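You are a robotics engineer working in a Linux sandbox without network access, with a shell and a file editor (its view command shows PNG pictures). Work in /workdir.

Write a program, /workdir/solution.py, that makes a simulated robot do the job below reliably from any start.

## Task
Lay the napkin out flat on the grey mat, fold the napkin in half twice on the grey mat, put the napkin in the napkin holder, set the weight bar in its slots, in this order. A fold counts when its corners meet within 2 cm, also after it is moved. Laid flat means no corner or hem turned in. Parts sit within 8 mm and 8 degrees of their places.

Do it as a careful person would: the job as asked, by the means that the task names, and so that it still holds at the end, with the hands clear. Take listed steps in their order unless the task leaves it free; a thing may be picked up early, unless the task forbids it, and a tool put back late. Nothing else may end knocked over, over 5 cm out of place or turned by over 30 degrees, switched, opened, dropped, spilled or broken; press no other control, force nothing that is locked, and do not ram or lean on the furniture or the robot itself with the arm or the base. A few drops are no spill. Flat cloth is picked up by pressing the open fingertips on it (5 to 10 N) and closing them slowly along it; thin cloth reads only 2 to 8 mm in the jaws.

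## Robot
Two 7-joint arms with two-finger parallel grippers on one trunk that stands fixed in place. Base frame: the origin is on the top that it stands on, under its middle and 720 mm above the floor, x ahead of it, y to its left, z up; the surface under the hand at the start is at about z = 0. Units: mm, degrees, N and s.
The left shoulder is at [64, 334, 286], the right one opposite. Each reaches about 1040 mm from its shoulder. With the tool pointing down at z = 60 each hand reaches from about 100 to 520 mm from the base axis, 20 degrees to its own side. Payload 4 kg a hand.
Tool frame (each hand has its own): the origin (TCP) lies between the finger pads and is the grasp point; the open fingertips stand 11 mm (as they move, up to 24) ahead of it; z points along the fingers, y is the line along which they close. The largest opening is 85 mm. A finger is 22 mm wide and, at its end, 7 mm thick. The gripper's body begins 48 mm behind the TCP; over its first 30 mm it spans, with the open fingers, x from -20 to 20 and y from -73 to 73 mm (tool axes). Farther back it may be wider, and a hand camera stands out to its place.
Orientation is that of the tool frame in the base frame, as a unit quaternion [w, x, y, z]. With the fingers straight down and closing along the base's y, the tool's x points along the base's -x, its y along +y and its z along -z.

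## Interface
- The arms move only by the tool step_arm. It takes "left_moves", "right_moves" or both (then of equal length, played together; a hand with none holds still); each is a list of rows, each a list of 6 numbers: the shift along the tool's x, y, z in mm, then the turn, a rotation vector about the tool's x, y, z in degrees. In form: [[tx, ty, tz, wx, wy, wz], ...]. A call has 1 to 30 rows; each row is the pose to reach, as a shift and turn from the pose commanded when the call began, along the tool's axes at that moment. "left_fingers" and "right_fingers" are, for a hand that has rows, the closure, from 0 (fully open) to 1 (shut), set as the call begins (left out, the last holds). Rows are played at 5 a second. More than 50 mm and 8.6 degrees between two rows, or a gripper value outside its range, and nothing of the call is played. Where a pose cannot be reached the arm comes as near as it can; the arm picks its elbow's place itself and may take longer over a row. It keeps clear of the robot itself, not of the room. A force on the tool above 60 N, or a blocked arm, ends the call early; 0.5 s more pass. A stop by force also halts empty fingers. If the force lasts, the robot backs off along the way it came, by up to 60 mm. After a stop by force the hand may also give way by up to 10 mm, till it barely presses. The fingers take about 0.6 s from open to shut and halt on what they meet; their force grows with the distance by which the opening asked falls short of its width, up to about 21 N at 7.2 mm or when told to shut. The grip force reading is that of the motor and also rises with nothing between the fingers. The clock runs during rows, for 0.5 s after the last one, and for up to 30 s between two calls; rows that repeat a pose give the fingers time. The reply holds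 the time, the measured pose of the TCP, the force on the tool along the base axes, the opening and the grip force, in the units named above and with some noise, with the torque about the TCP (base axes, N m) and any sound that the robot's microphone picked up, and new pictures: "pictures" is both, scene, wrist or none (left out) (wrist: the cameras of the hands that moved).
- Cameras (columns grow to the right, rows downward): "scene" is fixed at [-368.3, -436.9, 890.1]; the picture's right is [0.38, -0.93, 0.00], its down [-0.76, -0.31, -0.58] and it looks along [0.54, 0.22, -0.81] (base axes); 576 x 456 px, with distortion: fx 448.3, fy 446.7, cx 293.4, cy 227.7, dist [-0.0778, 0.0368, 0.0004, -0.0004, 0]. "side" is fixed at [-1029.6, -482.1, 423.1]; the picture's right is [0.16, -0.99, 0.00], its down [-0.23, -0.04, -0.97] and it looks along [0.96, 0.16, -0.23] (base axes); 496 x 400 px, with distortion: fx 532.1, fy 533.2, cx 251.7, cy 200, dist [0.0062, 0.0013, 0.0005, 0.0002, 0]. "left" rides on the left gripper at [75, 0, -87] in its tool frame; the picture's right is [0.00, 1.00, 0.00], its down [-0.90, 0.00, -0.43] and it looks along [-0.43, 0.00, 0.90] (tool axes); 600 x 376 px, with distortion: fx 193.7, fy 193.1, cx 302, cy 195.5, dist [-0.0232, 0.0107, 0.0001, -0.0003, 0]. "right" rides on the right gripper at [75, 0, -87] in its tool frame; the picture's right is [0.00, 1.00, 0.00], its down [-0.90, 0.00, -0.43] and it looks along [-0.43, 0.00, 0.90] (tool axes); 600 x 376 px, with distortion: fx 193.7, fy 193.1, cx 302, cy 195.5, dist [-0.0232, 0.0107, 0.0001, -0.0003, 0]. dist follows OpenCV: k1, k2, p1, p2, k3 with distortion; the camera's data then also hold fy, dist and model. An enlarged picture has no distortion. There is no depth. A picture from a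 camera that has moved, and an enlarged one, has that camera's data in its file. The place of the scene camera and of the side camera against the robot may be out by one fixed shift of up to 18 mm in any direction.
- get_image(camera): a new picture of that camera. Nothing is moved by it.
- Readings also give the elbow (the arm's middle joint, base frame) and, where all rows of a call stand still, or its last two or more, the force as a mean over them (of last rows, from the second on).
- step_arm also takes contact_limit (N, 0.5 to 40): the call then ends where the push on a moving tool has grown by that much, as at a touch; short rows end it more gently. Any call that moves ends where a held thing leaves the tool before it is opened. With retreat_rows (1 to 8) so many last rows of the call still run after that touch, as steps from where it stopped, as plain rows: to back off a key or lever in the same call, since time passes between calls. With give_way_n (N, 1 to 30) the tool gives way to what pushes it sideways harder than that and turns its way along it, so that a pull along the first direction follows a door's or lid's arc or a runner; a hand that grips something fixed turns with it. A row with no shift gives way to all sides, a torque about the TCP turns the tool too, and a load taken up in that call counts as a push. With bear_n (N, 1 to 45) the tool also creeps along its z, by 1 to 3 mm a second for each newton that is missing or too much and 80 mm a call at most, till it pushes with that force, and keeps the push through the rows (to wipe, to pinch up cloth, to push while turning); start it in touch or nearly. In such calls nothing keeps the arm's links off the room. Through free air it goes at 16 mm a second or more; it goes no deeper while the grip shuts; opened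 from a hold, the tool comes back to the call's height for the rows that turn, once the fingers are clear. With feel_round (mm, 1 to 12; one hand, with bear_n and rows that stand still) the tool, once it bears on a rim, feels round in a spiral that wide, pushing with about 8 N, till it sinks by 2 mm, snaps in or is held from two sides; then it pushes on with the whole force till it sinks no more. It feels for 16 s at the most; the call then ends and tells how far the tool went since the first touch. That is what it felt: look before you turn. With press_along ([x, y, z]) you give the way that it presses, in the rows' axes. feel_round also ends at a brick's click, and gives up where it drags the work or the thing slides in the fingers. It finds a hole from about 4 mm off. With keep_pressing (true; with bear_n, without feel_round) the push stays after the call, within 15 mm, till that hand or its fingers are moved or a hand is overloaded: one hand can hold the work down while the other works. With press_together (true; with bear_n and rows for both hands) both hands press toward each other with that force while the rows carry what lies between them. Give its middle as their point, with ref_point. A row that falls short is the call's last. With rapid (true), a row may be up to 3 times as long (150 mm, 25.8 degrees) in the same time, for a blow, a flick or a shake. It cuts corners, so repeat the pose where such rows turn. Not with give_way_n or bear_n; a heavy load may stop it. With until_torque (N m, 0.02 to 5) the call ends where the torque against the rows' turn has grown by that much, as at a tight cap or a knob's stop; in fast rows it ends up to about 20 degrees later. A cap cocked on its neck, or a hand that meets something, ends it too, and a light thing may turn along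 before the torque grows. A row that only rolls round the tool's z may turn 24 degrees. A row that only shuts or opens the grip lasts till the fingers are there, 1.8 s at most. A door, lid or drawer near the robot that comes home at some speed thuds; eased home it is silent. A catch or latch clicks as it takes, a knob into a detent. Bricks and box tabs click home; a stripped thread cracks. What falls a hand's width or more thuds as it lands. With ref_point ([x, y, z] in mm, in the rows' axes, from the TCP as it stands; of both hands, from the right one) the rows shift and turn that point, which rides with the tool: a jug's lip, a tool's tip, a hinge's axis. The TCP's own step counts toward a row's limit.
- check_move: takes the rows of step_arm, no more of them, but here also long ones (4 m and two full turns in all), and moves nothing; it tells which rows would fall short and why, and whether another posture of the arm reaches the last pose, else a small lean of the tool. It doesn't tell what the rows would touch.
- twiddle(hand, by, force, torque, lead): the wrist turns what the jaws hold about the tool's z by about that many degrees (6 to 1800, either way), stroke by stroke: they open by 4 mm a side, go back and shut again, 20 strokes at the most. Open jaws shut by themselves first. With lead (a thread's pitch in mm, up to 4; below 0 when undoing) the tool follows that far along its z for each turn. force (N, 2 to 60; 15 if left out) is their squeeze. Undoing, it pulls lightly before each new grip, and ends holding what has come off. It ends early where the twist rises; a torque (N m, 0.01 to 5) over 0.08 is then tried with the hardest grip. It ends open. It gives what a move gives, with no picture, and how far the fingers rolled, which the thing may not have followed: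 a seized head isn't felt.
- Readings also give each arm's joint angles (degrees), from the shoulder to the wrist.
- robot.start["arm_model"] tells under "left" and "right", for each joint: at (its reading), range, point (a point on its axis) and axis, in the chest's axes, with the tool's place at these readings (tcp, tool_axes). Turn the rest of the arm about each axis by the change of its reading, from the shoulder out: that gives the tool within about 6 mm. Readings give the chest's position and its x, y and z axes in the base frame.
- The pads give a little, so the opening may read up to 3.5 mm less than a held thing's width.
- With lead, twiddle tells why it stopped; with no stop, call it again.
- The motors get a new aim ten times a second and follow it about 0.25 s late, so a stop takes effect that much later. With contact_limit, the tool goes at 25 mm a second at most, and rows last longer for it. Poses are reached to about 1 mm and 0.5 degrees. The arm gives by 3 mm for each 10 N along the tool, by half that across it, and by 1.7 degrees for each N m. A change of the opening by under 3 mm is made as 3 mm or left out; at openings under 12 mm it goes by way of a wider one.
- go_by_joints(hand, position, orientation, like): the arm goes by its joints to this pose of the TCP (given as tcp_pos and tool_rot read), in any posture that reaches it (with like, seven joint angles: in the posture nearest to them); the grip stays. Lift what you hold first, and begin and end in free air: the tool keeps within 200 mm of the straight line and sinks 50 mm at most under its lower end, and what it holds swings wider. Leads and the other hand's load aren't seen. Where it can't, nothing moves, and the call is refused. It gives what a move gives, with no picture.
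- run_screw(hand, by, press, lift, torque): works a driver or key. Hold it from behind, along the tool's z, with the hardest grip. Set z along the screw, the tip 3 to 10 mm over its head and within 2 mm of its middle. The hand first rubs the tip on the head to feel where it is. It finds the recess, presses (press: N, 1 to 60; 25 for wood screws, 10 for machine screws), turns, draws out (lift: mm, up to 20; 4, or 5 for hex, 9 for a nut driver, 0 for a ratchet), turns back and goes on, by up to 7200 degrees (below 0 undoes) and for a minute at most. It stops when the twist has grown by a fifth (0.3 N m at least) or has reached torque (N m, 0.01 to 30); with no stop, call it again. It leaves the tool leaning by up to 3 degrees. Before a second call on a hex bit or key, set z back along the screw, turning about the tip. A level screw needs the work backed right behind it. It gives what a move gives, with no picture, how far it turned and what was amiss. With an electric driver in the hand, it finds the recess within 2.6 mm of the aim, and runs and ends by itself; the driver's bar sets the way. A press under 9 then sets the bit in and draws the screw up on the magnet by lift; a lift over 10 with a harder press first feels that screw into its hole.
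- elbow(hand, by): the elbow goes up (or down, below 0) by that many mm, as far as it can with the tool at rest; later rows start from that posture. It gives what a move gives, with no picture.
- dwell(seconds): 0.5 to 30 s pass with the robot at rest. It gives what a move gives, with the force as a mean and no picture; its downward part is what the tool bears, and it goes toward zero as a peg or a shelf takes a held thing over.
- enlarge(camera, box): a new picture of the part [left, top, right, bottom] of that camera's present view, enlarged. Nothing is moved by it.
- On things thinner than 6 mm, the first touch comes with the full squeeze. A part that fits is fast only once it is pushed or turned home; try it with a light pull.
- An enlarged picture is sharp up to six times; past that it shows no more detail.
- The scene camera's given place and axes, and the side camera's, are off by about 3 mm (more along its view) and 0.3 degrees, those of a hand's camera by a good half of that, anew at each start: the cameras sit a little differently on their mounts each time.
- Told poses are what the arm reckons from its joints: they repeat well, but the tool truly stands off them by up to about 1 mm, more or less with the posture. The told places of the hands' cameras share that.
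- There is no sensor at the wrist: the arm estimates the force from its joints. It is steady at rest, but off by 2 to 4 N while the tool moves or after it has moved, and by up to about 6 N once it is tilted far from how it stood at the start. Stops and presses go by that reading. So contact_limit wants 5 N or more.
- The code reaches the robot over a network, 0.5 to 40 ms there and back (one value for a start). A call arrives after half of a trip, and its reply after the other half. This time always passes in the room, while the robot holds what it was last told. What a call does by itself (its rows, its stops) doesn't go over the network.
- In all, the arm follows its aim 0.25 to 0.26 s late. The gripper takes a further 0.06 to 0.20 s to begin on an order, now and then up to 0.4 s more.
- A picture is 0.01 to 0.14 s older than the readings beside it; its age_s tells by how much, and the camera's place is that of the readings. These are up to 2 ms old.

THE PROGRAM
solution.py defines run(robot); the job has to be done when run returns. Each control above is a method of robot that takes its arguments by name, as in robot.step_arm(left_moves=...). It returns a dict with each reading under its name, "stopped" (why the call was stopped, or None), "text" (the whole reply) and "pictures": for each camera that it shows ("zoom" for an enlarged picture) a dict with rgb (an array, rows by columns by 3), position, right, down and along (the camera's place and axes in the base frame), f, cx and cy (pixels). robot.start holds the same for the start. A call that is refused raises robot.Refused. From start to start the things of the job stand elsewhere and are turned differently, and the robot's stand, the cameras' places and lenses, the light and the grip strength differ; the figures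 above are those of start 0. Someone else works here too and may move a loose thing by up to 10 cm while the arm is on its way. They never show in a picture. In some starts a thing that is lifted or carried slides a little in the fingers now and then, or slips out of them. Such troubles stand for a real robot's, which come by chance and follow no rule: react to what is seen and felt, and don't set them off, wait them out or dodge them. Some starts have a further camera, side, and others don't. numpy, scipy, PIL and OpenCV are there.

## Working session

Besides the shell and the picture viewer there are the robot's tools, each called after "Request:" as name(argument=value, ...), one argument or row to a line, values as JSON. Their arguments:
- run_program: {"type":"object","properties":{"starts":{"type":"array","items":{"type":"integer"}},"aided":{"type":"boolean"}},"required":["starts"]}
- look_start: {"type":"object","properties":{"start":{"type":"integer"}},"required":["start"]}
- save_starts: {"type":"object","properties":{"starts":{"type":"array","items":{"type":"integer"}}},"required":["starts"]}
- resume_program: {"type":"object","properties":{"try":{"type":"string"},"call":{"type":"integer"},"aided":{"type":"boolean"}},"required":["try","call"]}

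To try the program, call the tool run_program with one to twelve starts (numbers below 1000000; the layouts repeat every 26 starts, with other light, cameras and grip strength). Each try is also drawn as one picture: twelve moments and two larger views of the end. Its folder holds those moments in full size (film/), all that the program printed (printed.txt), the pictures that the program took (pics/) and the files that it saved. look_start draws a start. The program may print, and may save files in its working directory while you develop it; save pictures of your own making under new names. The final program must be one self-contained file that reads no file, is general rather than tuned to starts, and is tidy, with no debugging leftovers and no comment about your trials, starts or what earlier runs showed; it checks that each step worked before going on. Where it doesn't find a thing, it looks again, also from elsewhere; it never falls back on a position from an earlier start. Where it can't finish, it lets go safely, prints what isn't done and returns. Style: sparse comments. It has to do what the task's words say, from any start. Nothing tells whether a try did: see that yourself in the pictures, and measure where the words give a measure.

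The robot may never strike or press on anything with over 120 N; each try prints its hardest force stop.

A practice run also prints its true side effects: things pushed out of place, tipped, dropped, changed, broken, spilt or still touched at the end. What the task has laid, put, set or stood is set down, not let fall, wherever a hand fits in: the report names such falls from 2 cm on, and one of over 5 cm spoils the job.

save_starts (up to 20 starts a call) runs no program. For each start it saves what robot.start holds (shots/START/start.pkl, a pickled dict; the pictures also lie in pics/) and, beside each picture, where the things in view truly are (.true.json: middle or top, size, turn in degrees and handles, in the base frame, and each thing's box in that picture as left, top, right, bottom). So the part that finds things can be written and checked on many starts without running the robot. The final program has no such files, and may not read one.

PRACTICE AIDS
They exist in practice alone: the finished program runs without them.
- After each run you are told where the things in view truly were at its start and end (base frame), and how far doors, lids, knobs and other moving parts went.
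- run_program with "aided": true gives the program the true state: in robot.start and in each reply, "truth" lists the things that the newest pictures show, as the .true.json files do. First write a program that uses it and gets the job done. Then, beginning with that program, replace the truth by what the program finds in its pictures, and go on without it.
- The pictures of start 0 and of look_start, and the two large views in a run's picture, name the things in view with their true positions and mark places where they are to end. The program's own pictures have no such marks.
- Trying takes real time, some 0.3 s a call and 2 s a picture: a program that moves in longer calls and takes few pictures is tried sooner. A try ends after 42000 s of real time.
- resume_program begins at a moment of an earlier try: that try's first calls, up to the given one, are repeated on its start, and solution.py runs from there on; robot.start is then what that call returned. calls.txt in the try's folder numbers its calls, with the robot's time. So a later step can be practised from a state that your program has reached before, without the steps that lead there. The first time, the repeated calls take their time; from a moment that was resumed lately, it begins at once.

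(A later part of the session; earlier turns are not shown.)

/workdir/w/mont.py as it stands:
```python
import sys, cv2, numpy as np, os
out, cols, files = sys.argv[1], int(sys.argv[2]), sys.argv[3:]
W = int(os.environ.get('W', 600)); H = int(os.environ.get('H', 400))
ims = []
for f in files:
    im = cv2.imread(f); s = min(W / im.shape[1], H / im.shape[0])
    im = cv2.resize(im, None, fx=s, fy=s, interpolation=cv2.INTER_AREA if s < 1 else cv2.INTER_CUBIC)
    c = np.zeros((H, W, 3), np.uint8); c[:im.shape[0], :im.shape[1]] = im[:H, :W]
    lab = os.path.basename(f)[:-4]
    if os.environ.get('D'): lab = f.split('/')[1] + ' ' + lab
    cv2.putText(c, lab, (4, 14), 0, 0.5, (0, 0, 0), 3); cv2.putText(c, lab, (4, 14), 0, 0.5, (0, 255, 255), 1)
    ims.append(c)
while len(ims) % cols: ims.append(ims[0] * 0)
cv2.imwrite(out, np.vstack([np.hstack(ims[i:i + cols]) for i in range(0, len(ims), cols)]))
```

```bash
cd /workdir && cat src/b_see.py; cat w/dev.py w/e8.py mk.sh; for s in 4 8; do grep "  S [a-z]\|VARIANT\|LETGO" runs/133_start$s/log.txt; grep TRUE runs/133_start$s/log.txt | tail -1; done
```

```text
def project(picture, points):
    axes = np.array([picture['right'], picture['down'], picture['along']], float)
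    q = (np.asarray(points, float) - picture['position']) @ axes.T
    x, y = (q[..., i] / np.maximum(q[..., 2], 1e-3) for i in (0, 1))
    if picture.get('dist') is not None:
        k1, k2, p1, p2, k3 = picture['dist']
        r2 = np.minimum(x * x + y * y, 6.0)
        k = 1 + r2 * (k1 + r2 * (k2 + r2 * k3))
        x, y = (x * k + 2 * p1 * x * y + p2 * (r2 + 2 * x * x), y * k + p1 * (r2 + 2 * y * y) + 2 * p2 * x * y)
    return np.stack([picture['cx'] + picture['f'] * x, picture['cy'] + picture.get('fy', picture['f']) * y], -1)


def disc(radius):
    return cv2.getStructuringElement(cv2.MORPH_ELLIPSE, (2 * int(radius) + 1,) * 2)


def opened(mask, radius):
    return cv2.morphologyEx(mask.astype(np.uint8), cv2.MORPH_OPEN, disc(radius)) > 0


def closed(mask, radius):
    return cv2.morphologyEx(mask.astype(np.uint8), cv2.MORPH_CLOSE, disc(radius)) > 0


def grown(mask, radius):
    return cv2.dilate(mask.astype(np.uint8), disc(radius)) > 0


def largest(mask):
    count, labels, stats, _ = cv2.connectedComponentsWithStats(mask.astype(np.uint8))
    return labels == 1 + np.argmax(stats[1:, cv2.CC_STAT_AREA]) if count > 1 else mask


class Plan:
    """A picture redrawn as seen from straight above, on a level plane; rows run along x, columns along y."""

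    def __init__(self, picture, low, high, z=0.0, cell=1.5, fingers=False):
        self.low, self.cell = np.array(low, float), cell
        x, y = np.meshgrid(np.arange(low[0], high[0], cell), np.arange(low[1], high[1], cell), indexing='ij')
        self.xy = np.stack([x, y], -1)
        uv = project(picture, np.stack([x, y, np.full_like(x, z)], -1)).astype(np.float32)
        height, width = picture['rgb'].shape[:2]
        self.seen = self.clear = (uv > 1).all(-1) & (uv < [width - 2, height - 2]).all(-1)
        if fingers:
            u, v = (uv - [picture['cx'], picture['cy']]).transpose(2, 0, 1) / picture['f']
            self.clear = self.seen & ((v < 0.05) | (np.abs(u) > 0.6 + v))
        self.rgb = cv2.remap(np.asarray(picture['rgb'], np.float32), uv[..., 0], uv[..., 1], cv2.INTER_LINEAR,
                             borderMode=cv2.BORDER_REPLICATE) + 4

    def outline(self, mask):
        contours, _ = cv2.findContours(mask.astype(np.uint8), cv2.RETR_EXTERNAL, cv2.CHAIN_APPROX_NONE)
        return max(contours, key=len)[:, 0, ::-1] * self.cell + self.low

    def wood(self):
        """About one on the wooden top, about zero on everything grey, black or red."""
        yellow = cv2.GaussianBlur(self.rgb[..., 1] - self.rgb[..., 2], (0, 0), 0.7)
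        low, high = np.percentile(yellow[self.seen], (15, 92))
        return np.clip((yellow - low) / max(high - low, 10), 0, 0.8) / 0.8

    def match(self, values, boxes, yaws, where=True):
        """Score, place and heading at which a shape stands out best; a box is (offset, half length, half width)."""
        half = int((max(np.hypot(abs(offset) + a, b) for offset, a, b in boxes) + 10) / self.cell)
        grid = np.stack(np.mgrid[-half:half + 1, -half:half + 1], -1).astype(np.float32) * self.cell
        best = (-np.inf, None, None)
        for yaw in yaws:
            u, v = grid @ direction(yaw), grid @ left_of(direction(yaw))
            inside = np.max([np.minimum(a - abs(u - offset), b - abs(v)) for offset, a, b in boxes], 0)
            shape = np.clip(inside / self.cell + 0.5, 0, 1).astype(np.float32)
            kernel = shape - cv2.GaussianBlur(shape, (0, 0), 5 / self.cell)
            score = cv2.filter2D(values.astype(np.float32), -1, kernel / (kernel * shape).sum())
            score = np.where(where, score, -1)
            index = np.unravel_index(np.argmax(score), score.shape)
            if score[index] > best[0]:
                best = float(score[index]), self.xy[index].copy(), float(yaw)
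        return best

    def corner(self, mask, guess, outward, reach=45.0):
        """The mask's corner near a guess and the directions of its two hems, the clockwise one first."""
        contours, _ = cv2.findContours(mask.astype(np.uint8), cv2.RETR_EXTERNAL, cv2.CHAIN_APPROX_NONE)
        cells = np.concatenate([np.zeros((0, 2), int)] + [c[:, 0, ::-1] for c in contours if len(c) > 80])
        points = cells[~grown(~self.clear, 5 / self.cell)[tuple(cells.T)]] * self.cell + self.low
        near = points[np.linalg.norm(points - guess, axis=1) < reach]
        if len(near) < 20:
            return None
        tip = near[np.argmax(near @ outward)]
        away = np.linalg.norm(points - tip, axis=1)
        lines = []
        for side in (1, -1):
            hem = points[(away > 7) & (away < 36) & (side * (points - tip) @ left_of(outward) > 0)]
            if len(hem) < 10:
                return None
            line = cv2.fitLine(hem.astype(np.float32), cv2.DIST_HUBER, 1.0, 0.01, 0.01)[:, 0].astype(float)
            lines.append((line[2:], line[:2] * np.sign(line[:2] @ (line[2:] - tip))))
        (a, u), (b, v) = lines
        if abs(u @ v) > 0.6:
            return None
        crossing = a + np.linalg.solve(np.array([u, -v]).T, b - a)[0] * u
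        return (crossing if np.linalg.norm(crossing - tip) < 8 else tip), u, v

    def edge(self, mask, p, way, half=6.0):
        """The point at which a line from p leaves the mask for good."""
        offsets = self.xy[mask] - p
        along = offsets[np.abs(offsets @ left_of(way)) < half] @ way
        if len(along) < 30:
            raise Failed('the napkin is not where it was expected')
        return p + way * np.sort(along)[-int(half / self.cell)]

    def stripes(self):
        return opened(self.cloth() & ~self.red(), 1.5 / self.cell)

    def first_stripe(self, p, way):
        """How far from p the middle of the first stripe lies that crosses a line, or None."""
        offsets = self.xy[self.stripes()] - p
        along = offsets[(np.abs(offsets @ left_of(way)) < 8) & (offsets @ way > 22) & (offsets @ way < 75)] @ way
        if len(along) * self.cell ** 2 < 50:
            return None
        return np.median(along[along < np.percentile(along, 5) + 10])

    def stripe_ends(self, start):
        """Where the stripes that cross the row at x = start end or jump sideways, as they do at an upper hem."""
        _, labels = cv2.connectedComponents(self.stripes().astype(np.uint8))
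        first, span, ends = int((start - self.low[0]) / self.cell), int(2.5 / self.cell), []
        for label in np.unique(labels[first])[1:]:
            stripe = (labels == label)[first:]
            rows = np.count_nonzero(stripe.any(1))
            if rows * self.cell > 20:
                middle = (stripe[:rows] * self.xy[0, :, 1]).sum(1) / stripe[:rows].sum(1)
                jumps = np.abs(middle[2 * span:] - middle[:-2 * span])[:-span // 2]
                last = np.argmax(jumps) + span if jumps.max() > 3.5 else rows - 1
                ends.append((start + last * self.cell, middle[last - span]))
        return np.array(ends).reshape(-1, 2)

    def red(self):
        r, g, b = np.log(cv2.GaussianBlur(self.rgb, (0, 0), 0.7)).transpose(2, 0, 1)
        return (r + b - 2 * g > 0.26) & (r - g > 0.3) & (r > np.log(35)) & self.seen

    def cloth(self):
        """The red cloth together with its light stripes."""
        red = opened(self.red(), 1)
        if not red.any():
            return red
        r, g, b = cv2.GaussianBlur(self.rgb, (0, 0), 0.7).transpose(2, 0, 1).copy()
        spread = 6 / self.cell
        shade = cv2.GaussianBlur(r * red, (0, 0), spread) / (cv2.GaussianBlur(red.astype(np.float32), (0, 0), spread) + 1e-6)
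        stripes = b > 1.2 * cv2.morphologyEx(b, cv2.MORPH_OPEN, disc(10 / self.cell))
        stripes &= grown(red, 10 / self.cell) & self.seen & (r > 0.88 * shade)
        inner = stripes & closed(red, 6 / self.cell)
        stripes &= g / b < 1.07 * np.median((g / b)[inner if inner.any() else red])
        return opened(closed(red | stripes, 4.5 / self.cell), 4.5 / self.cell)


def solid(plan):
    return 1 - plan.wood()


def slender(plan):
    return cv2.morphologyEx(plan.wood(), cv2.MORPH_BLACKHAT, disc(10 / plan.cell))


def locate(picture, feature, boxes, z, low, high, yaws):
    """Finds a shape whose middle lies between two points, at first roughly and then finely."""
    size = max(np.hypot(abs(offset) + a, b) for offset, a, b in boxes) + 20
    for cell in (2.0, 0.8):
        plan = Plan(picture, np.subtract(low, size), np.add(high, size), z, cell)
        where = ((plan.xy >= low) & (plan.xy <= high)).all(-1)
        score, place, yaw = plan.match(feature(plan), boxes, yaws, where)
        low, high, yaws = place - 5, place + 5, yaw + np.arange(-1.5, 1.6, 0.25)
    return score, place, yaw


def polygon_area(points):
    x, y = points[..., 0], points[..., 1]
    return (x * np.roll(y, -1, -1) - y * np.roll(x, -1, -1)).sum(-1) / 2


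class Cloth:
    """The napkin's outline. Corners go near-left, near-right, far-right, far-left; side i starts at corner i."""

    def __init__(self, plan, mask):
        self.outline = plan.outline(mask)
        if polygon_area(self.outline) < 0:
            self.outline = self.outline[::-1]
        self.area = polygon_area(self.outline)
        self.contour = self.outline.astype(np.float32)
        hull = cv2.approxPolyDP(cv2.convexHull(self.contour), 2.0, True)[:, 0].astype(float)
        if len(hull) < 4:
            hull = cv2.convexHull(self.contour)[:, 0].astype(float)
        fours = hull[np.array(list(combinations(range(len(hull)), 4)))]
        four = fours[np.argmax(np.abs(polygon_area(fours)))]
        if polygon_area(four) < 0:
            four = four[::-1]
        sides = np.array([unit(v) for v in np.roll(four, -1, 0) - four])
        self.corners = np.roll(four, -np.argmax(np.roll(sides[:, 1], 2) - sides[:, 1]), 0)
        self.lengths = np.linalg.norm(np.roll(self.corners, -1, 0) - self.corners, axis=1)
        self.centre = self.corners.mean(0)
        self.square = np.array([self.sharp_corner(i) for i in range(4)])
        near_left, near_right, far_right, far_left = self.square
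        self.far = unit(far_left + far_right - near_left - near_right - left_of(far_left + near_left - far_right - near_right))

    def measures(self, width, depth, slack, fill):
        """Whether the outline is a rectangle of about that size."""
        diagonals = np.linalg.norm(self.corners[:2] - self.corners[2:], axis=1)
        return (np.all(np.abs(self.lengths - [width, depth] * 2) < slack) and np.ptp(diagonals) < 2 * slack
                and self.area > fill * width * depth)

    def middle(self):
        moments = cv2.moments(self.contour)
        return np.array([moments['m10'], moments['m01']]) / moments['m00']

    def side_points(self, i):
        a, b = (np.argmin(np.linalg.norm(self.outline - self.corners[k % 4], axis=1)) for k in (i, i + 1))
        return np.roll(self.outline, -a, 0)[:(b - a) % len(self.outline) + 1]

    def sharp_corner(self, i):
        """Where the two hems that meet at a corner cross."""
        lines = []
        for side in (i - 1, i):
            points = self.side_points(side)
            away = np.linalg.norm(points - self.corners[i], axis=1)
            points = points[(away > 10) & (away < 60)].astype(np.float32)
            if len(points) < 5:
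                return self.corners[i]
            lines.append(cv2.fitLine(points, cv2.DIST_HUBER, 1.5, 0.01, 0.01)[:, 0].astype(float))
        a, b = lines
        t = np.linalg.lstsq(np.array([a[:2], -b[:2]]).T, b[2:] - a[2:], rcond=1e-2)[0]
        crossing = a[2:] + t[0] * a[:2]
        return crossing if np.linalg.norm(crossing - self.corners[i]) < 15 else self.corners[i]

    def depth(self, p):
        """How far p lies inside the outline."""
        return cv2.pointPolygonTest(self.contour, (float(p[0]), float(p[1])), True)

    def inside(self, p, depth):
        """The first point from p toward the middle that lies so deep inside the outline."""
        way = unit(self.centre - p)
        for t in np.arange(0, np.linalg.norm(self.centre - p), 2.0):
            if self.depth(p + t * way) >= depth:
                return p + t * way
        return self.centre

    def hem(self, corner, side, reach=70.0):
        """The direction in which a side leaves one of its corners."""
        points = self.side_points(side)
        near = np.linalg.norm(points - self.corners[corner], axis=1) < reach
        return unit(points[near].mean(0) - self.corners[corner])




import sys, time, pickle
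T0 = time.time(); LOG = open('log.txt', 'w'); NPIC = [0]
def log(*a): print(*a, file=LOG, flush=True)
def nap(r):
    for t in r.get('truth') or []:
        if t['name'] == 'napkin': return t
def brief(r, tag=''):
    s = '%-16s t%.1f r%.0f ' % (tag, r['time'], time.time() - T0)
    for h in HANDS:
        w, x, y, z = r[h + '_tool_rot']; R = Rotation.from_quat([x, y, z, w]).as_matrix()
        s += '%s%s F%s w%.1f ' % (h[0], np.round(np.array(r[h + '_tcp_pos']) + 24 * R[:, 2]).astype(int).tolist(), np.round(r[h + '_wrist_force']).astype(int).tolist(), r[h + '_grip_width'])
    s = s.replace(', ', ',')
    if ELB: s += 'E%s%s ' % tuple(str(np.round(r[h + '_elbow']).astype(int).tolist()).replace(' ', '') for h in HANDS)
    t = nap(r)
    if t: s += '| %s %s %s' % (str(np.array(t['own_corners']).astype(int).tolist()).replace(' ', ''), t['lies_open'], t['top_z'])
    if r.get('stopped'): s += ' STOP ' + r['stopped'][14:110]
    log(s)
_step = Arms.step
def step(self, rows, opening=None, **o):
    f = sys._getframe(1)
    while f.f_code.co_name in ('move', 'stay', 'shift', 'step', 'glide', 'carry'): f = f.f_back
    try: ok = _step(self, rows, opening, **o)
    finally: brief(self.now, '%s:%d' % (f.f_code.co_name[:11], len(next(iter(rows.values())))))
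    if 'short' in self.now['text'] and not self.now['stopped']: log('    TEXT', [l for l in self.now['text'].split('\n') if 'short' in l][0][:200])
    if opening in (24, 32, 40) and f.f_code.co_name == 'pinch': JAM[0] += 1
    if f.f_code.co_name == 'pinch' and PT: log('    TEXT', self.now['text'].replace('\n', ' | ')[:PT])
    return ok
JAM = [0]; NSTEP = [0]
PT = 0; ELB = False
Arms.step = step
def save(name, rgb):
    NPIC[0] += 1
    cv2.imwrite('s%02d_%s.png' % (NPIC[0], name), np.ascontiguousarray(np.clip(rgb, 0, 255).astype(np.uint8)[..., ::-1]))
def draw(P, c=None, marks=()):
    im = np.clip(P.rgb, 0, 255).astype(np.uint8).copy()
    px = lambda p: tuple(int(round(v)) for v in ((np.array(p[:2]) - P.low) / P.cell)[::-1])
    if c is not None:
        for p in c.outline: im[px(p)[::-1]] = (0, 255, 0)
        for i, p in enumerate(c.corners): cv2.circle(im, px(p), 3 + i, (0, 0, 255), 1)
    for p in marks: cv2.drawMarker(im, px(p), (255, 255, 0), 0, 8)
    return im[::-1, ::-1]
_survey = Job.survey
def survey(self, *a, **k):
    c = _survey(self, *a, **k)
    if c is not None:
        log('   SEEN area %.3f' % (c.area / SIDE ** 2), 'corners', c.corners.round().astype(int).tolist(), 'len', c.lengths.round().tolist(), 'square', c.square.round().astype(int).tolist())
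    verdict(self)
    save('survey', draw(self.plan, c))
    return c
Job.survey = survey
_CAMS = {}
def snap(job, name, cam, P=None, half=None):
    r = job.robot
    if P is None: return save(name, r.get_image(camera=cam)['pictures'][cam]['rgb'])
    if cam in HANDS or cam not in _CAMS:
        try: _CAMS[cam] = r.get_image(camera=cam)['pictures'][cam]
        except Exception: return
    c = _CAMS[cam]
    u, v = project(c, np.array(P, float)); s = half * c['f'] / np.linalg.norm(np.array(P) - c['position'])
    H, W = c['rgb'].shape[:2]; k = H / W
    save(name, r.enlarge(camera=cam, box=[int(max(0, u - s)), int(max(0, v - s * k)), int(min(W, u + s)), int(min(H, v + s * k))])['pictures']['zoom']['rgb'])
_corner = Plan.corner
def corner(self, mask, guess, outward, *a, **k):
    r = _corner(self, mask, guess, outward, *a, **k)
    log('   CORNER', np.round(guess), None if r is None else (r[0].round(1).tolist(), round(heading(r[1])), round(heading(r[2]))))
    im = draw(self, None, [] if r is None else [r[0]]).copy(); e = (mask & ~(cv2.erode(mask.astype(np.uint8), disc(1)) > 0))[::-1, ::-1]; im[e] = (0, 255, 0)
    c = (np.array(im.shape[:2]) - (np.array(guess) - self.low) / self.cell).astype(int); h = int(90 / self.cell)
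    save('corner', im[max(0, c[0] - h):c[0] + h, max(0, c[1] - h):c[1] + h])
    return r
Plan.corner = corner
_locate = locate
def locate(picture, feature, boxes, z, low, high, yaws):
    r = _locate(picture, feature, boxes, z, low, high, yaws)
    name = [k for k in ('MAT', 'HOLDER', 'BAR', 'BAR_END', 'KNOB') if globals()[k] is boxes][0]
    log('   LOCATE %s z%.0f score %.2f %s %.2f' % (name, z, r[0], r[1].round(1), r[2]))
    if name != 'MAT' and PICS_LOCATE:
        s = 40 if name in ('BAR_END', 'KNOB') else 170
        P = Plan(picture, r[1] - s, r[1] + s, z, s / 170)
        u = direction(r[2])
        save(name, draw(P, None, [r[1] + (o + i * a) * u + j * b * left_of(u) for o, a, b in boxes for i in (1, -1) for j in (1, -1)]))
    return r
PICS_LOCATE = False
_nih = Job.napkin_in_holder
def nih(self):
    c = _nih(self); t = nap(self.hands.now)
    log('   TRAY middle', c.middle().round(1), 'turn %.1f' % heading(c.far), 'len', c.lengths.round().tolist(), 'truth', t and t['centre'])
    verdict(self); save('tray', draw(self.plan, c)); return c
Job.napkin_in_holder = nih
def variant():
    n = int(open('/workdir/w/variant.txt').read()); open('/workdir/w/variant.txt', 'w').write(str(n + 1)); log('VARIANT', n); return n
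def tips(job, name, hand='right'):
    save(name, job.robot.enlarge(camera=hand, box=[252, 190, 352, 253])['pictures']['zoom']['rgb'])
_tuck = Job.tuck
def tuck_(self, edge, posts, shorts, level=0.0):
    log('   TUCK', {k: (np.round(posts[k]).tolist(), round(float(shorts[k]), 1)) for k in posts}); return _tuck(self, edge, posts, shorts, level)
Job.tuck = tuck_
_ends = Plan.stripe_ends
def ends_(self, start):
    e = _ends(self, start); log('   ENDS', e.round().astype(int).tolist()); save('ends', draw(self, None, e)); return e
Plan.stripe_ends = ends_
_fs = Plan.first_stripe
def fs_(self, p, way):
    r = _fs(self, p, way); log('   STRIPE from', np.round(p), r and round(r, 1)); return r
Plan.first_stripe = fs_
_edge = Plan.edge
def edge_(self, mask, p, way, half=6.0):
    r = _edge(self, mask, p, way, half); log('   EDGE', np.round(p), round(heading(way)), r.round(1)); return r
Plan.edge = edge_
def C(h): return np.array(nap(h.now)['own_corners'])[:, :2].astype(float)

def verdict(job):
    t = nap(job.hands.now)
    if not t: return
    c = np.array(t['own_corners'], float); d = lambda i, j: np.linalg.norm(c[i] - c[j])
    log('   TRUE folds', job.folds, 'open', t['lies_open'], 'top', t['top_z'], 'mid', t['centre'], 'd03 %.0f d12 %.0f' % (d(0, 3), d(1, 2)), 'spread %.1f' % max(d(i, j) for i, j in combinations(range(4), 2)), str(c.astype(int).tolist()).replace(' ', ''))
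_lg = Job.let_go
def lg_(self):
    log('   LETGO', sys.exc_info()[1]); snap(self, 'letgo', 'scene'); return _lg(self)
Job.let_go = lg_
def shear(h):
    c = C(h); d = lambda i, j: np.linalg.norm(c[i] - c[j])
    log('   SHEAR %.1f' % ((d(0, 2) - d(1, 3)) / 2 ** .5), 'sides', [round(d(i, (i + 1) % 4)) for i in range(4)])

def zoom(job, hand, P, half):
    c = job.hands.now['pictures'][hand]
    uv = project(c, [at(np.array(P[:2]) + [i * half, j * half], 2) for i in (1, -1) for j in (1, -1)])
    lo, hi = np.clip(uv.min(0), 0, [600, 376]).astype(int), np.clip(uv.max(0), 0, [600, 376]).astype(int)
    return job.robot.enlarge(camera=hand, box=[*map(int, lo), *map(int, hi)])['pictures']['zoom']
def check_hems(self, edge, corners):
    self.hands.hover(edge.goals(corners, -15, {'left': 5, 'right': 50}), OPENING, 110)
    for h in HANDS:
        p = corners[h] - 15 * edge.out - 35 * edge.sides[h]
        save(h, draw(Plan(zoom(self, h, p, 60), p - 55, p + 55, 2.5, 0.35)))
    log('   HEMS', {h: corners[h].round(1).tolist() for h in HANDS}, C(self.hands).tolist())
Job.check_hems = check_hems
_skew = Job.skew
def skew_(self):
    shear(self.hands); _skew(self); shear(self.hands)
Job.skew = skew_
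def rel(h, tag=''):
    t = nap(h.now); c = np.array(t['own_corners'], float)
    log('   REL', tag, c[0].astype(int).tolist(), str((c[1:] - c[0]).astype(int).tolist()).replace(' ', ''), 'top', t['top_z'], 'spread %.1f' % max(np.linalg.norm(c[i] - c[j]) for i, j in combinations(range(4), 2)), 'mid', t['centre'])

_swing = Arms.swing
def swing_(self, hand, pose, like):
    try: _swing(self, hand, pose, like)
    finally: log('swing', hand, self.now[hand + '_joint angles'], self.now['time'])
Arms.swing = swing_
_srv = Job.survey
def verdict(job, _v=verdict):
    if not nap(job.hands.now) and job.robot.start.get('truth'): job.hands.stay(['left'], pictures='wrist')
    _v(job)

def note(self, tag):
    h = self.hands; h.stay(['right'], pictures='wrist'); t = nap(h.now)
    if t:
        c = np.array(t['own_corners'], float); f = lambda v: str(np.round(v).astype(int).tolist()).replace(' ', '')
        log('  S %-8s' % tag, 'c1-tip', f(c[1] - h.tip('right')), 'c2-c1', f(c[2] - c[1]), 'c1-c0', f(c[1] - c[0]), 'c3-c0', f(c[3] - c[0]), 'c1-left', f(c[1] - h.tip('left')), 'w', h.width('left'), h.width('right'))
    save('tips', self.robot.enlarge(camera='right', box=[152, 120, 452, 308])['pictures']['zoom']['rgb'])
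Job.note = note
def stop(self): self.done = True
Job.put_away = stop
Job.check_hems = lambda *a: None
_sf = Job.second_fold
def sf(self):
    self.gap = (5, 14)[variant() % 2]; _sf(self)
Job.second_fold = sf
cd /workdir
if [ -n "$1" ]; then cat src/*.py w/dev.py > solution.py; [ -f "$1" ] && cat "$1" >> solution.py; else cat src/*.py > solution.py; fi
python3 -m py_compile solution.py && wc -l solution.py
VARIANT 1
  S pinched  c1-tip [93,59,-62] c2-c1 [3,0,0] c1-c0 [0,-375,-3] c3-c0 [6,0,-2] c1-left [164,-40,0] w 2.0 64.4
  S raised   c1-tip [127,13,-34] c2-c1 [3,1,0] c1-c0 [-5,-376,-3] c3-c0 [7,0,-2] c1-left [155,-48,-44] w 2.0 64.4
  S narrow   c1-tip [91,-20,-13] c2-c1 [4,1,0] c1-c0 [-6,-376,-3] c3-c0 [7,0,-2] c1-left [157,-46,-27] w 2.0 14.4
  S traced   c1-tip [4,-23,8] c2-c1 [2,-1,2] c1-c0 [-6,-367,18] c3-c0 [7,0,-2] c1-left [157,-37,8] w 2.0 14.4
  S held     c1-tip [4,-19,13] c2-c1 [3,-2,2] c1-c0 [-6,-367,18] c3-c0 [7,0,-2] c1-left [164,-38,-53] w 40.0 2.0
  S crease   c1-tip [4,-19,13] c2-c1 [3,-2,2] c1-c0 [5,-359,18] c3-c0 [5,0,-2] c1-left [173,-3,20] w 7.6 2.0
  S over     c1-tip [3,-1,24] c2-c1 [3,1,1] c1-c0 [2,-127,136] c3-c0 [5,0,-1] c1-left [172,2,25] w 2.0 2.0
   TRUE folds 1 open 0.52 top 16.0 mid [321.0, -112.0, 2.0] d03 8 d12 8 spread 376.0 [[400,77,5],[410,-297,3],[417,-294,1],[407,79,2]]
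VARIANT 3
  S pinched  c1-tip [99,55,-53] c2-c1 [-19,-14,-5] c1-c0 [4,-375,6] c3-c0 [8,-11,-1] c1-left [168,-44,7] w 1.5 63.9
  S raised   c1-tip [140,9,-28] c2-c1 [-31,-17,-7] c1-c0 [7,-374,6] c3-c0 [8,-13,-1] c1-left [168,-50,-37] w 1.5 63.9
  S narrow   c1-tip [104,-22,-8] c2-c1 [-30,-15,-4] c1-c0 [8,-375,5] c3-c0 [8,-13,-1] c1-left [172,-49,-21] w 1.5 14.1
  S traced   c1-tip [26,-19,10] c2-c1 [-35,-18,9] c1-c0 [15,-361,21] c3-c0 [8,-13,-1] c1-left [178,-35,9] w 1.5 14.1
  S held     c1-tip [26,-16,13] c2-c1 [-35,-18,10] c1-c0 [15,-363,20] c3-c0 [8,-12,-1] c1-left [186,-37,-53] w 40.5 2.1
  S crease   c1-tip [26,-16,13] c2-c1 [-35,-18,10] c1-c0 [30,-358,20] c3-c0 [8,-14,-1] c1-left [187,7,20] w 2.7 2.1
  S over     c1-tip [26,3,22] c2-c1 [-37,-3,18] c1-c0 [26,-125,135] c3-c0 [7,-14,-1] c1-left [186,6,23] w 2.7 2.1
   TRUE folds 1 open 0.51 top 16.0 mid [320.0, -103.0, 2.0] d03 8 d12 5 spread 377.1 [[403,90,2],[415,-285,4],[410,-287,3],[410,87,1]]
```

```bash
cd /workdir && sed -i "s/h.stay(\['right'\], pictures='wrist'); t = nap(h.now)/h.stay(HANDS, pictures='wrist'); t = nap(h.now)/" w/dev.py && cat sh1.sh && W=400 H=250 python3 w/mont.py w/m0.png 4 $(ls runs/133_start17/s*_tips.png | head -4) $(ls runs/133_start4/s*_tips.png | head -4) $(ls runs/133_start3/s*_tips.png | head -4) $(ls runs/133_start8/s*_tips.png | head -4)
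```

```text
R=$(ls -d runs/* | tail -1); grep "  S \|STOP\|TEXT" $R/log.txt | cut -c1-200; W=400 H=250 python3 w/mont.py w/m0.png 4 $R/s*_tips.png
```

View /workdir/w/m0.png

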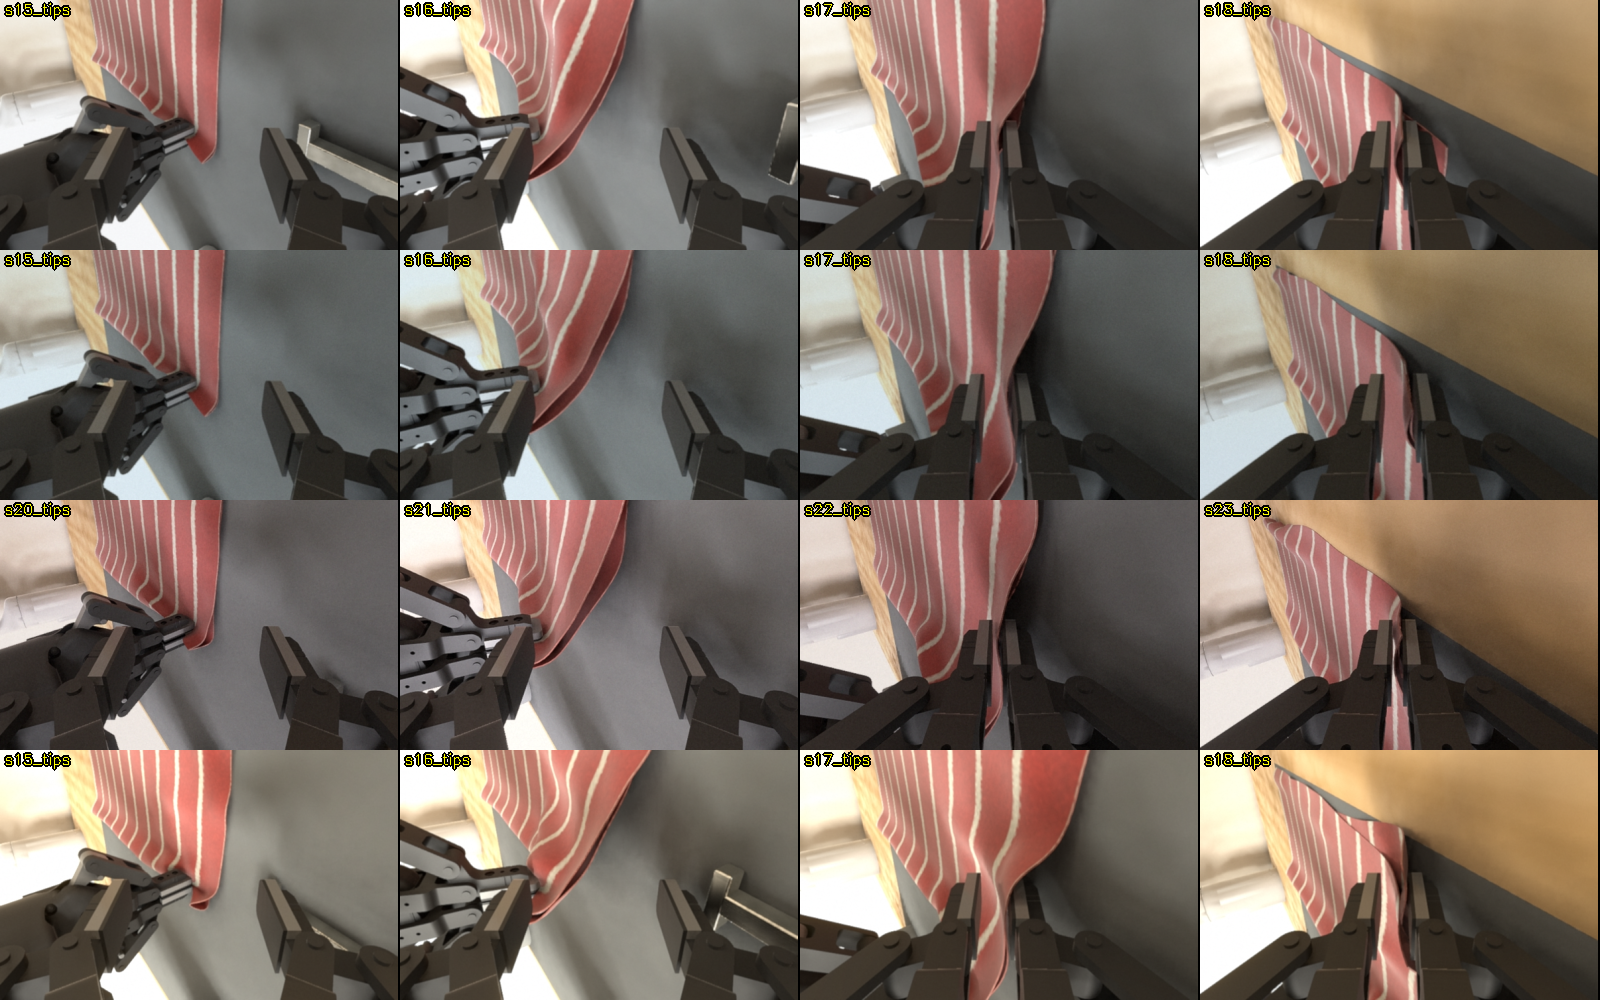

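```bash
cd /workdir && grep -n -A26 "STRIPE" runs/133_start1/log.txt | head -30 | cut -c1-230; grep -A24 "STRIPE" runs/133_start8/log.txt | cut -c1-230
```

```text
57:   STRIPE from [ 226. -281.] 31.5
58-hover:8          t101.6 r179 l[408,91,75] F[2,1,0] w36.7 r[399,-274,74] F[-1,-1,0] w37.1 | [[51,95,1],[42,-279,1],[416,-284,1],[424,95,4]] 0.99 6.0
59-   CORNER [421.  98.] ([422.6, 97.6], -172, -87)
60-   CORNER [ 412. -281.] ([413.2, -281.5], 87, -180)
61-press:3          t102.8 r180 l[411,90,3] F[2,-1,0] w36.7 r[400,-274,2] F[0,0,2] w37.1 | [[51,95,1],[42,-279,1],[416,-284,1],[424,95,4]] 0.99 6.0
62-press:2          t103.7 r182 l[412,89,0] F[2,2,9] w37.1 r[401,-274,0] F[0,-1,1] w37.1 | [[51,95,1],[42,-279,1],[416,-284,1],[425,95,4]] 0.99 6.0
63-press:2          t104.6 r186 l[412,89,0] F[2,1,7] w37.1 r[401,-274,0] F[1,-1,6] w37.1 | [[51,95,1],[42,-279,1],[416,-284,1],[425,95,4]] 0.99 6.0
64-pinch:1          t105.8 r190 l[411,88,1] F[0,0,9] w1.4 r[400,-274,1] F[-4,-2,10] w1.4 | [[67,101,1],[54,-277,1],[399,-282,1],[411,89,1]] 0.97 15.0
65-plough:3         t106.9 r195 l[401,89,37] F[2,2,-1] w1.4 r[390,-273,38] F[0,0,-1] w1.1 | [[67,100,1],[54,-277,1],[383,-276,29],[401,90,37]] 0.94 51.0
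66-first_fold:11    t109.6 r207 l[426,77,372] F[2,0,1] w1.4 r[426,-289,372] F[-1,-2,0] w1.1 | [[468,82,34],[460,-294,28],[417,-293,366],[426,78,372]] 0.13 387.0
67-first_fold:15    t113.2 r221 l[162,76,138] F[2,-2,2] w1.4 r[162,-291,139] F[0,0,0] w1.1 | [[404,82,4],[411,-294,9],[151,-293,138],[162,77,138]] 0.68 152.0
68-first_fold:6     t114.9 r229 l[281,75,110] F[1,0,1] w1.4 r[284,-289,111] F[0,-4,1] w1.1 | [[404,82,4],[411,-294,9],[275,-291,105],[281,76,109]] 0.52 125.0
69-   CORNER [400.  83.] ([404.3, 79.3], 176, -90)
70-   CORNER [ 400. -297.] ([410.6, -292.2], 88, -180)
71-first_fold:4     t116.3 r236 l[327,79,62] F[2,1,0] w1.4 r[332,-286,61] F[1,-2,1] w1.1 | [[404,82,4],[411,-294,9],[323,-289,55],[327,80,61]] 0.52 77.0
72-   CORNER [404.  79.] ([403.4, 78.6], 176, -88)
73-   CORNER [ 411. -292.] None
74-   LETGO a corner of the napkin is not where it was expected
75-rise:1           t118.2 r246 l[327,79,30] F[1,-1,0] w1.4 r[332,-286,31] F[-3,0,0] w1.1 | [[404,82,4],[411,-294,9],[322,-289,26],[327,80,30]] 0.52 45.0
76-let_go:1         t119.4 r250 l[327,79,30] F[1,-1,0] w50.4 r[332,-286,31] F[-3,0,1] w50.0 | [[404,82,4],[411,-294,9],[322,-290,17],[315,79,9]] 0.51 18.0
77-let_go:2         t120.5 r252 l[326,80,110] F[1,1,0] w50.4 r[332,-286,110] F[0,-1,0] w50.4 | [[404,82,4],[411,-294,9],[322,-290,17],[315,79,9]] 0.51 18.0
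78-survey:1         t121.7 r253 l[327,80,131] F[2,1,-1] w85.3 r[332,-287,130] F[-1,-2,1] w85.3 | [[404,82,4],[411,-294,9],[322,-290,17],[315,79,9]] 0.51 18.0
79-swing right [-28.0, 15.3, 0.2, 94.9, -0.2, 69.7, -61.9] 124.4
80-swing left [38.7, 14.6, -2.2, 70.1, -8.2, 87.5, 49.0] 127.2
81-   SEEN area 0.498 corners [[212, 73], [226, -304], [410, -287], [401, 80]] len [377.0, 185.0, 368.0, 189.0] square [[213, 79], [224, -304], [413, -293], [404, 82]]
82-   TRUE folds 0 open 0.51 top 18.0 mid [302.0, -109.0, 3.0] d03 89 d12 89 spread 385.2 [[404,82,4],[411,-294,9],[322,-290,17],[315,79,9]]
83-hover:12         t130.2 r262 l[383,45,74] F[2,0,1] w0.0 r[390,-265,76] F[-1,-1,0] w0.0 | [[404,82,4],[411,-294,9],[322,-290,17],[315,79,9]] 0.51 18.0
   STRIPE from [ 225. -283.] 31.8
hover:8          t104.6 r184 l[412,84,74] F[1,-1,1] w37.5 r[397,-276,76] F[2,-1,-1] w36.9 | [[55,98,1],[40,-277,1],[413,-285,1],[426,92,2]] 0.99 5.0
   CORNER [425.  93.] ([424.9, 90.7], -177, -88)
   CORNER [ 409. -285.] ([414.2, -285.8], 87, 178)
press:3          t105.8 r186 l[413,83,3] F[1,0,0] w37.5 r[402,-277,2] F[2,1,-1] w36.9 | [[55,98,1],[40,-277,1],[413,-285,1],[426,92,2]] 0.99 5.0
press:2          t106.7 r188 l[413,83,-1] F[1,1,6] w38.1 r[403,-277,-1] F[1,-2,8] w37.5 | [[55,98,1],[40,-277,1],[413,-285,1],[426,92,2]] 0.99 5.0
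pinch:1          t107.8 r193 l[412,82,1] F[0,0,9] w2.1 r[401,-277,1] F[-2,2,8] w1.5 | [[67,99,1],[54,-277,1],[401,-282,1],[412,86,1]] 0.96 16.0
plough:3         t109.0 r198 l[402,83,38] F[2,-1,-1] w2.1 r[392,-277,37] F[1,0,-2] w1.5 | [[67,99,1],[55,-277,1],[392,-277,25],[403,88,37]] 0.93 53.0
first_fold:11    t111.9 r212 l[427,74,371] F[2,-2,0] w2.1 r[426,-290,372] F[0,0,-2] w1.5 | [[455,87,29],[461,-287,23],[422,-291,360],[427,79,371]] 0.11 387.0
first_fold:15    t115.4 r232 l[161,73,140] F[2,-2,0] w2.1 r[161,-287,140] F[0,2,-1] w1.5 | [[402,90,8],[413,-285,8],[156,-290,131],[161,78,139]] 0.68 154.0
first_fold:6     t117.1 r240 l[282,75,110] F[1,0,-1] w2.1 r[281,-287,110] F[0,-1,-1] w1.5 | [[402,90,8],[413,-285,8],[286,-289,98],[282,80,109]] 0.52 125.0
   CORNER [400.  81.] ([402.0, 86.8], 180, -90)
   CORNER [ 400. -295.] ([418.5, -286.2], 90, -176)
first_fold:4     t118.5 r248 l[325,85,62] F[1,0,0] w2.1 r[340,-278,62] F[0,0,-2] w1.5 | [[402,90,8],[413,-285,8],[339,-280,49],[325,90,62]] 0.51 77.0
   CORNER [402.  87.] ([402.3, 86.3], -180, -90)
   CORNER [ 419. -286.] ([417.3, -286.8], 90, -178)
first_fold:3     t119.8 r255 l[365,83,39] F[1,-1,0] w2.1 r[391,-278,39] F[-1,0,-2] w1.5 | [[402,90,8],[413,-285,8],[391,-279,27],[365,88,39]] 0.48 54.0
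first_fold:1     t121.0 r259 l[365,83,39] F[1,-1,0] w50.4 r[390,-278,39] F[0,-1,-2] w50.1 | [[403,90,3],[415,-285,4],[410,-286,4],[410,87,1]] 0.51 16.0
first_fold:1     t121.7 r260 l[380,81,51] F[2,-1,0] w50.4 r[395,-275,51] F[0,0,-3] w50.1 | [[403,90,3],[415,-285,4],[410,-286,4],[410,87,1]] 0.51 16.0
first_fold:1     t123.0 r261 l[380,81,51] F[1,-1,0] w0.0 r[395,-276,51] F[1,1,-4] w0.0 | [[403,90,3],[415,-285,4],[410,-286,4],[410,87,1]] 0.51 16.0
press:2          t124.0 r264 l[381,81,3] F[1,0,0] w0.0 r[395,-274,3] F[0,0,-2] w0.0 | [[403,90,1],[416,-284,1],[411,-285,1],[411,87,1]] 0.51 16.0
press:2          t124.9 r271 l[381,81,1] F[0,0,6] w0.0 r[396,-274,2] F[0,1,9] w0.0 | [[403,90,0],[416,-285,0],[411,-286,1],[412,86,1]] 0.51 16.0
rise:2           t125.8 r276 l[380,81,72] F[2,-1,-1] w0.0 r[395,-275,71] F[0,0,-3] w0.0 | [[403,90,2],[415,-285,4],[410,-287,3],[410,87,1]] 0.51 16.0
survey:2         t127.0 r278 l[380,81,130] F[2,-1,-1] w85.2 r[395,-275,130] F[0,0,-2] w84.9 | [[403,90,2],[415,-285,4],[410,-287,3],[410,87,1]] 0.51 16.0
swing right [-28.0, 15.6, -0.1, 94.3, 0.0, 70.3, -62.0] 129.7
```

```bash
cd /workdir && cat callat.sh; grep -n "go_by_joints\|enlarge" runs/133_start8/calls.txt | tail -14 | cut -c1-110; echo; grep -n "go_by_joints\|enlarge" runs/133_start3/calls.txt | tail -14 | cut -c1-110; ls w/e*.py; cat w/e7.py | head -30
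```

```text
# usage: callat.sh RUN REGEX : call number of the last step before the first log line that matches
cd /workdir; t=$(awk -v r="$2" '$0 ~ r {print t; exit} / t[0-9]+\.[0-9] r/ {match($0,/ t[0-9]+\.[0-9]/); t=substr($0,RSTART+2,RLENGTH-2)}' runs/$1/log.txt); grep " $t s" runs/$1/calls.txt | head -1
35:35 81.0 s enlarge
42:42 97.3 s go_by_joints
43:43 102.2 s go_by_joints
44:44 102.2 s enlarge
62:62 129.7 s go_by_joints
63:63 132.4 s go_by_joints
64:64 132.4 s enlarge
72:72 143.3 s enlarge
76:76 147.6 s enlarge
82:82 152.7 s enlarge
85:85 156.3 s enlarge
91:91 161.3 s enlarge
102:102 178.4 s enlarge
106:106 183.2 s enlarge

44:44 101.9 s enlarge
55:55 118.2 s go_by_joints
56:56 120.5 s go_by_joints
57:57 120.6 s enlarge
74:74 147.3 s go_by_joints
75:75 150.0 s go_by_joints
76:76 150.0 s enlarge
84:84 159.2 s enlarge
88:88 162.6 s enlarge
94:94 168.2 s enlarge
97:97 171.3 s enlarge
103:103 176.0 s enlarge
114:114 189.7 s enlarge
118:118 195.1 s enlarge
w/e1.py
w/e2.py
w/e3.py
w/e4.py
w/e5.py
w/e6.py
w/e7.py
w/e8.py
w/exp1.py
w/exp2.py
w/exp3.py
w/exp4.py
w/exp5.py
w/exp6.py
w/exp7.py
w/exp8.py
w/exp9.py
def run(robot):
    job = Job(robot); h = job.hands
    h.stay(['left'], pictures='wrist')
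    c = C(h); W = 32; lean = 55
    hx, hy = max(c[1][0], c[2][0]), min(c[1][1], c[2][1])
    R = tool(180, 90, lean); up = R[:, 1] * np.sign(R[2, 1])
    def pose(x, y, z, w=W):
        return np.array([hx + x, hy + y, z + 7 * up[2]]) + up * w / 2, R
    def show(tag, left=False):
        h.stay(HANDS if left else ['right'], pictures='wrist'); cc = np.array(nap(h.now)['own_corners'], float) - [hx, hy, 0]
        f = h.tip('right') - up * h.width('right') / 2 - [hx, hy, 0]
        log('  S', tag, 'face', f.round().tolist(), 'c1', cc[1].round().tolist(), 'c2', cc[2].round().tolist(), 'top', nap(h.now)['top_z'], 'w', h.width('left'), h.width('right'), h.force('left').round(), h.force('right').round())
        save('tips', robot.enlarge(camera='right', box=[152, 120, 452, 308])['pictures']['zoom']['rgb'])
        if left: save('tips', h.now['pictures']['left']['rgb'][20:270, 100:500])
    h.rise(HANDS, 120)
    h.move({'right': [((420, -380, 150), tool(135)), pose(-14, -60, 30)], 'left': [((400, 0, 150), tool(180))]}, opening={'left': 44, 'right': W})
    RL = Rotation.from_euler('y', 8, degrees=True).as_matrix() @ tool(270); ul = RL[:, 1] * np.sign(RL[0, 1])
    def left(d, z): return np.array([hx - d, hy + 60, z + 1.0]) - 22 * ul, RL
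    h.move({'left': [left(-7, 60), left(-7, 1.5)], 'right': [pose(-14, -30, 1)]}, pace=25)
    for _ in range(3):
        h.stay(['left'], 2, bear_n=3.0)
        if h.force('left')[2] > 1.5: break
    fl = h.tip('left')[2] - left(0, 0)[0][2]; log('  S floor', fl)
    show('down')
    for d, z in ((7, fl), (12, 5), (17, 13)):
        h.move({'left': [left(d, z)]}, pace=4); show((d, z))
    h.move({'right': [pose(-19, -12, 0.7), pose(-19, 20, 0.7)]}, pace=10); show('in')
    h.move({'left': [left(-12, 14), left(-12, 60)]}, pace=10); show('free')
    h.move({'right': [pose(-19, 20, 1.5, 14)]}, opening=14)
    h.move({'right': [pose(-19, 20, 2.5, 0)]}, opening=0)
```

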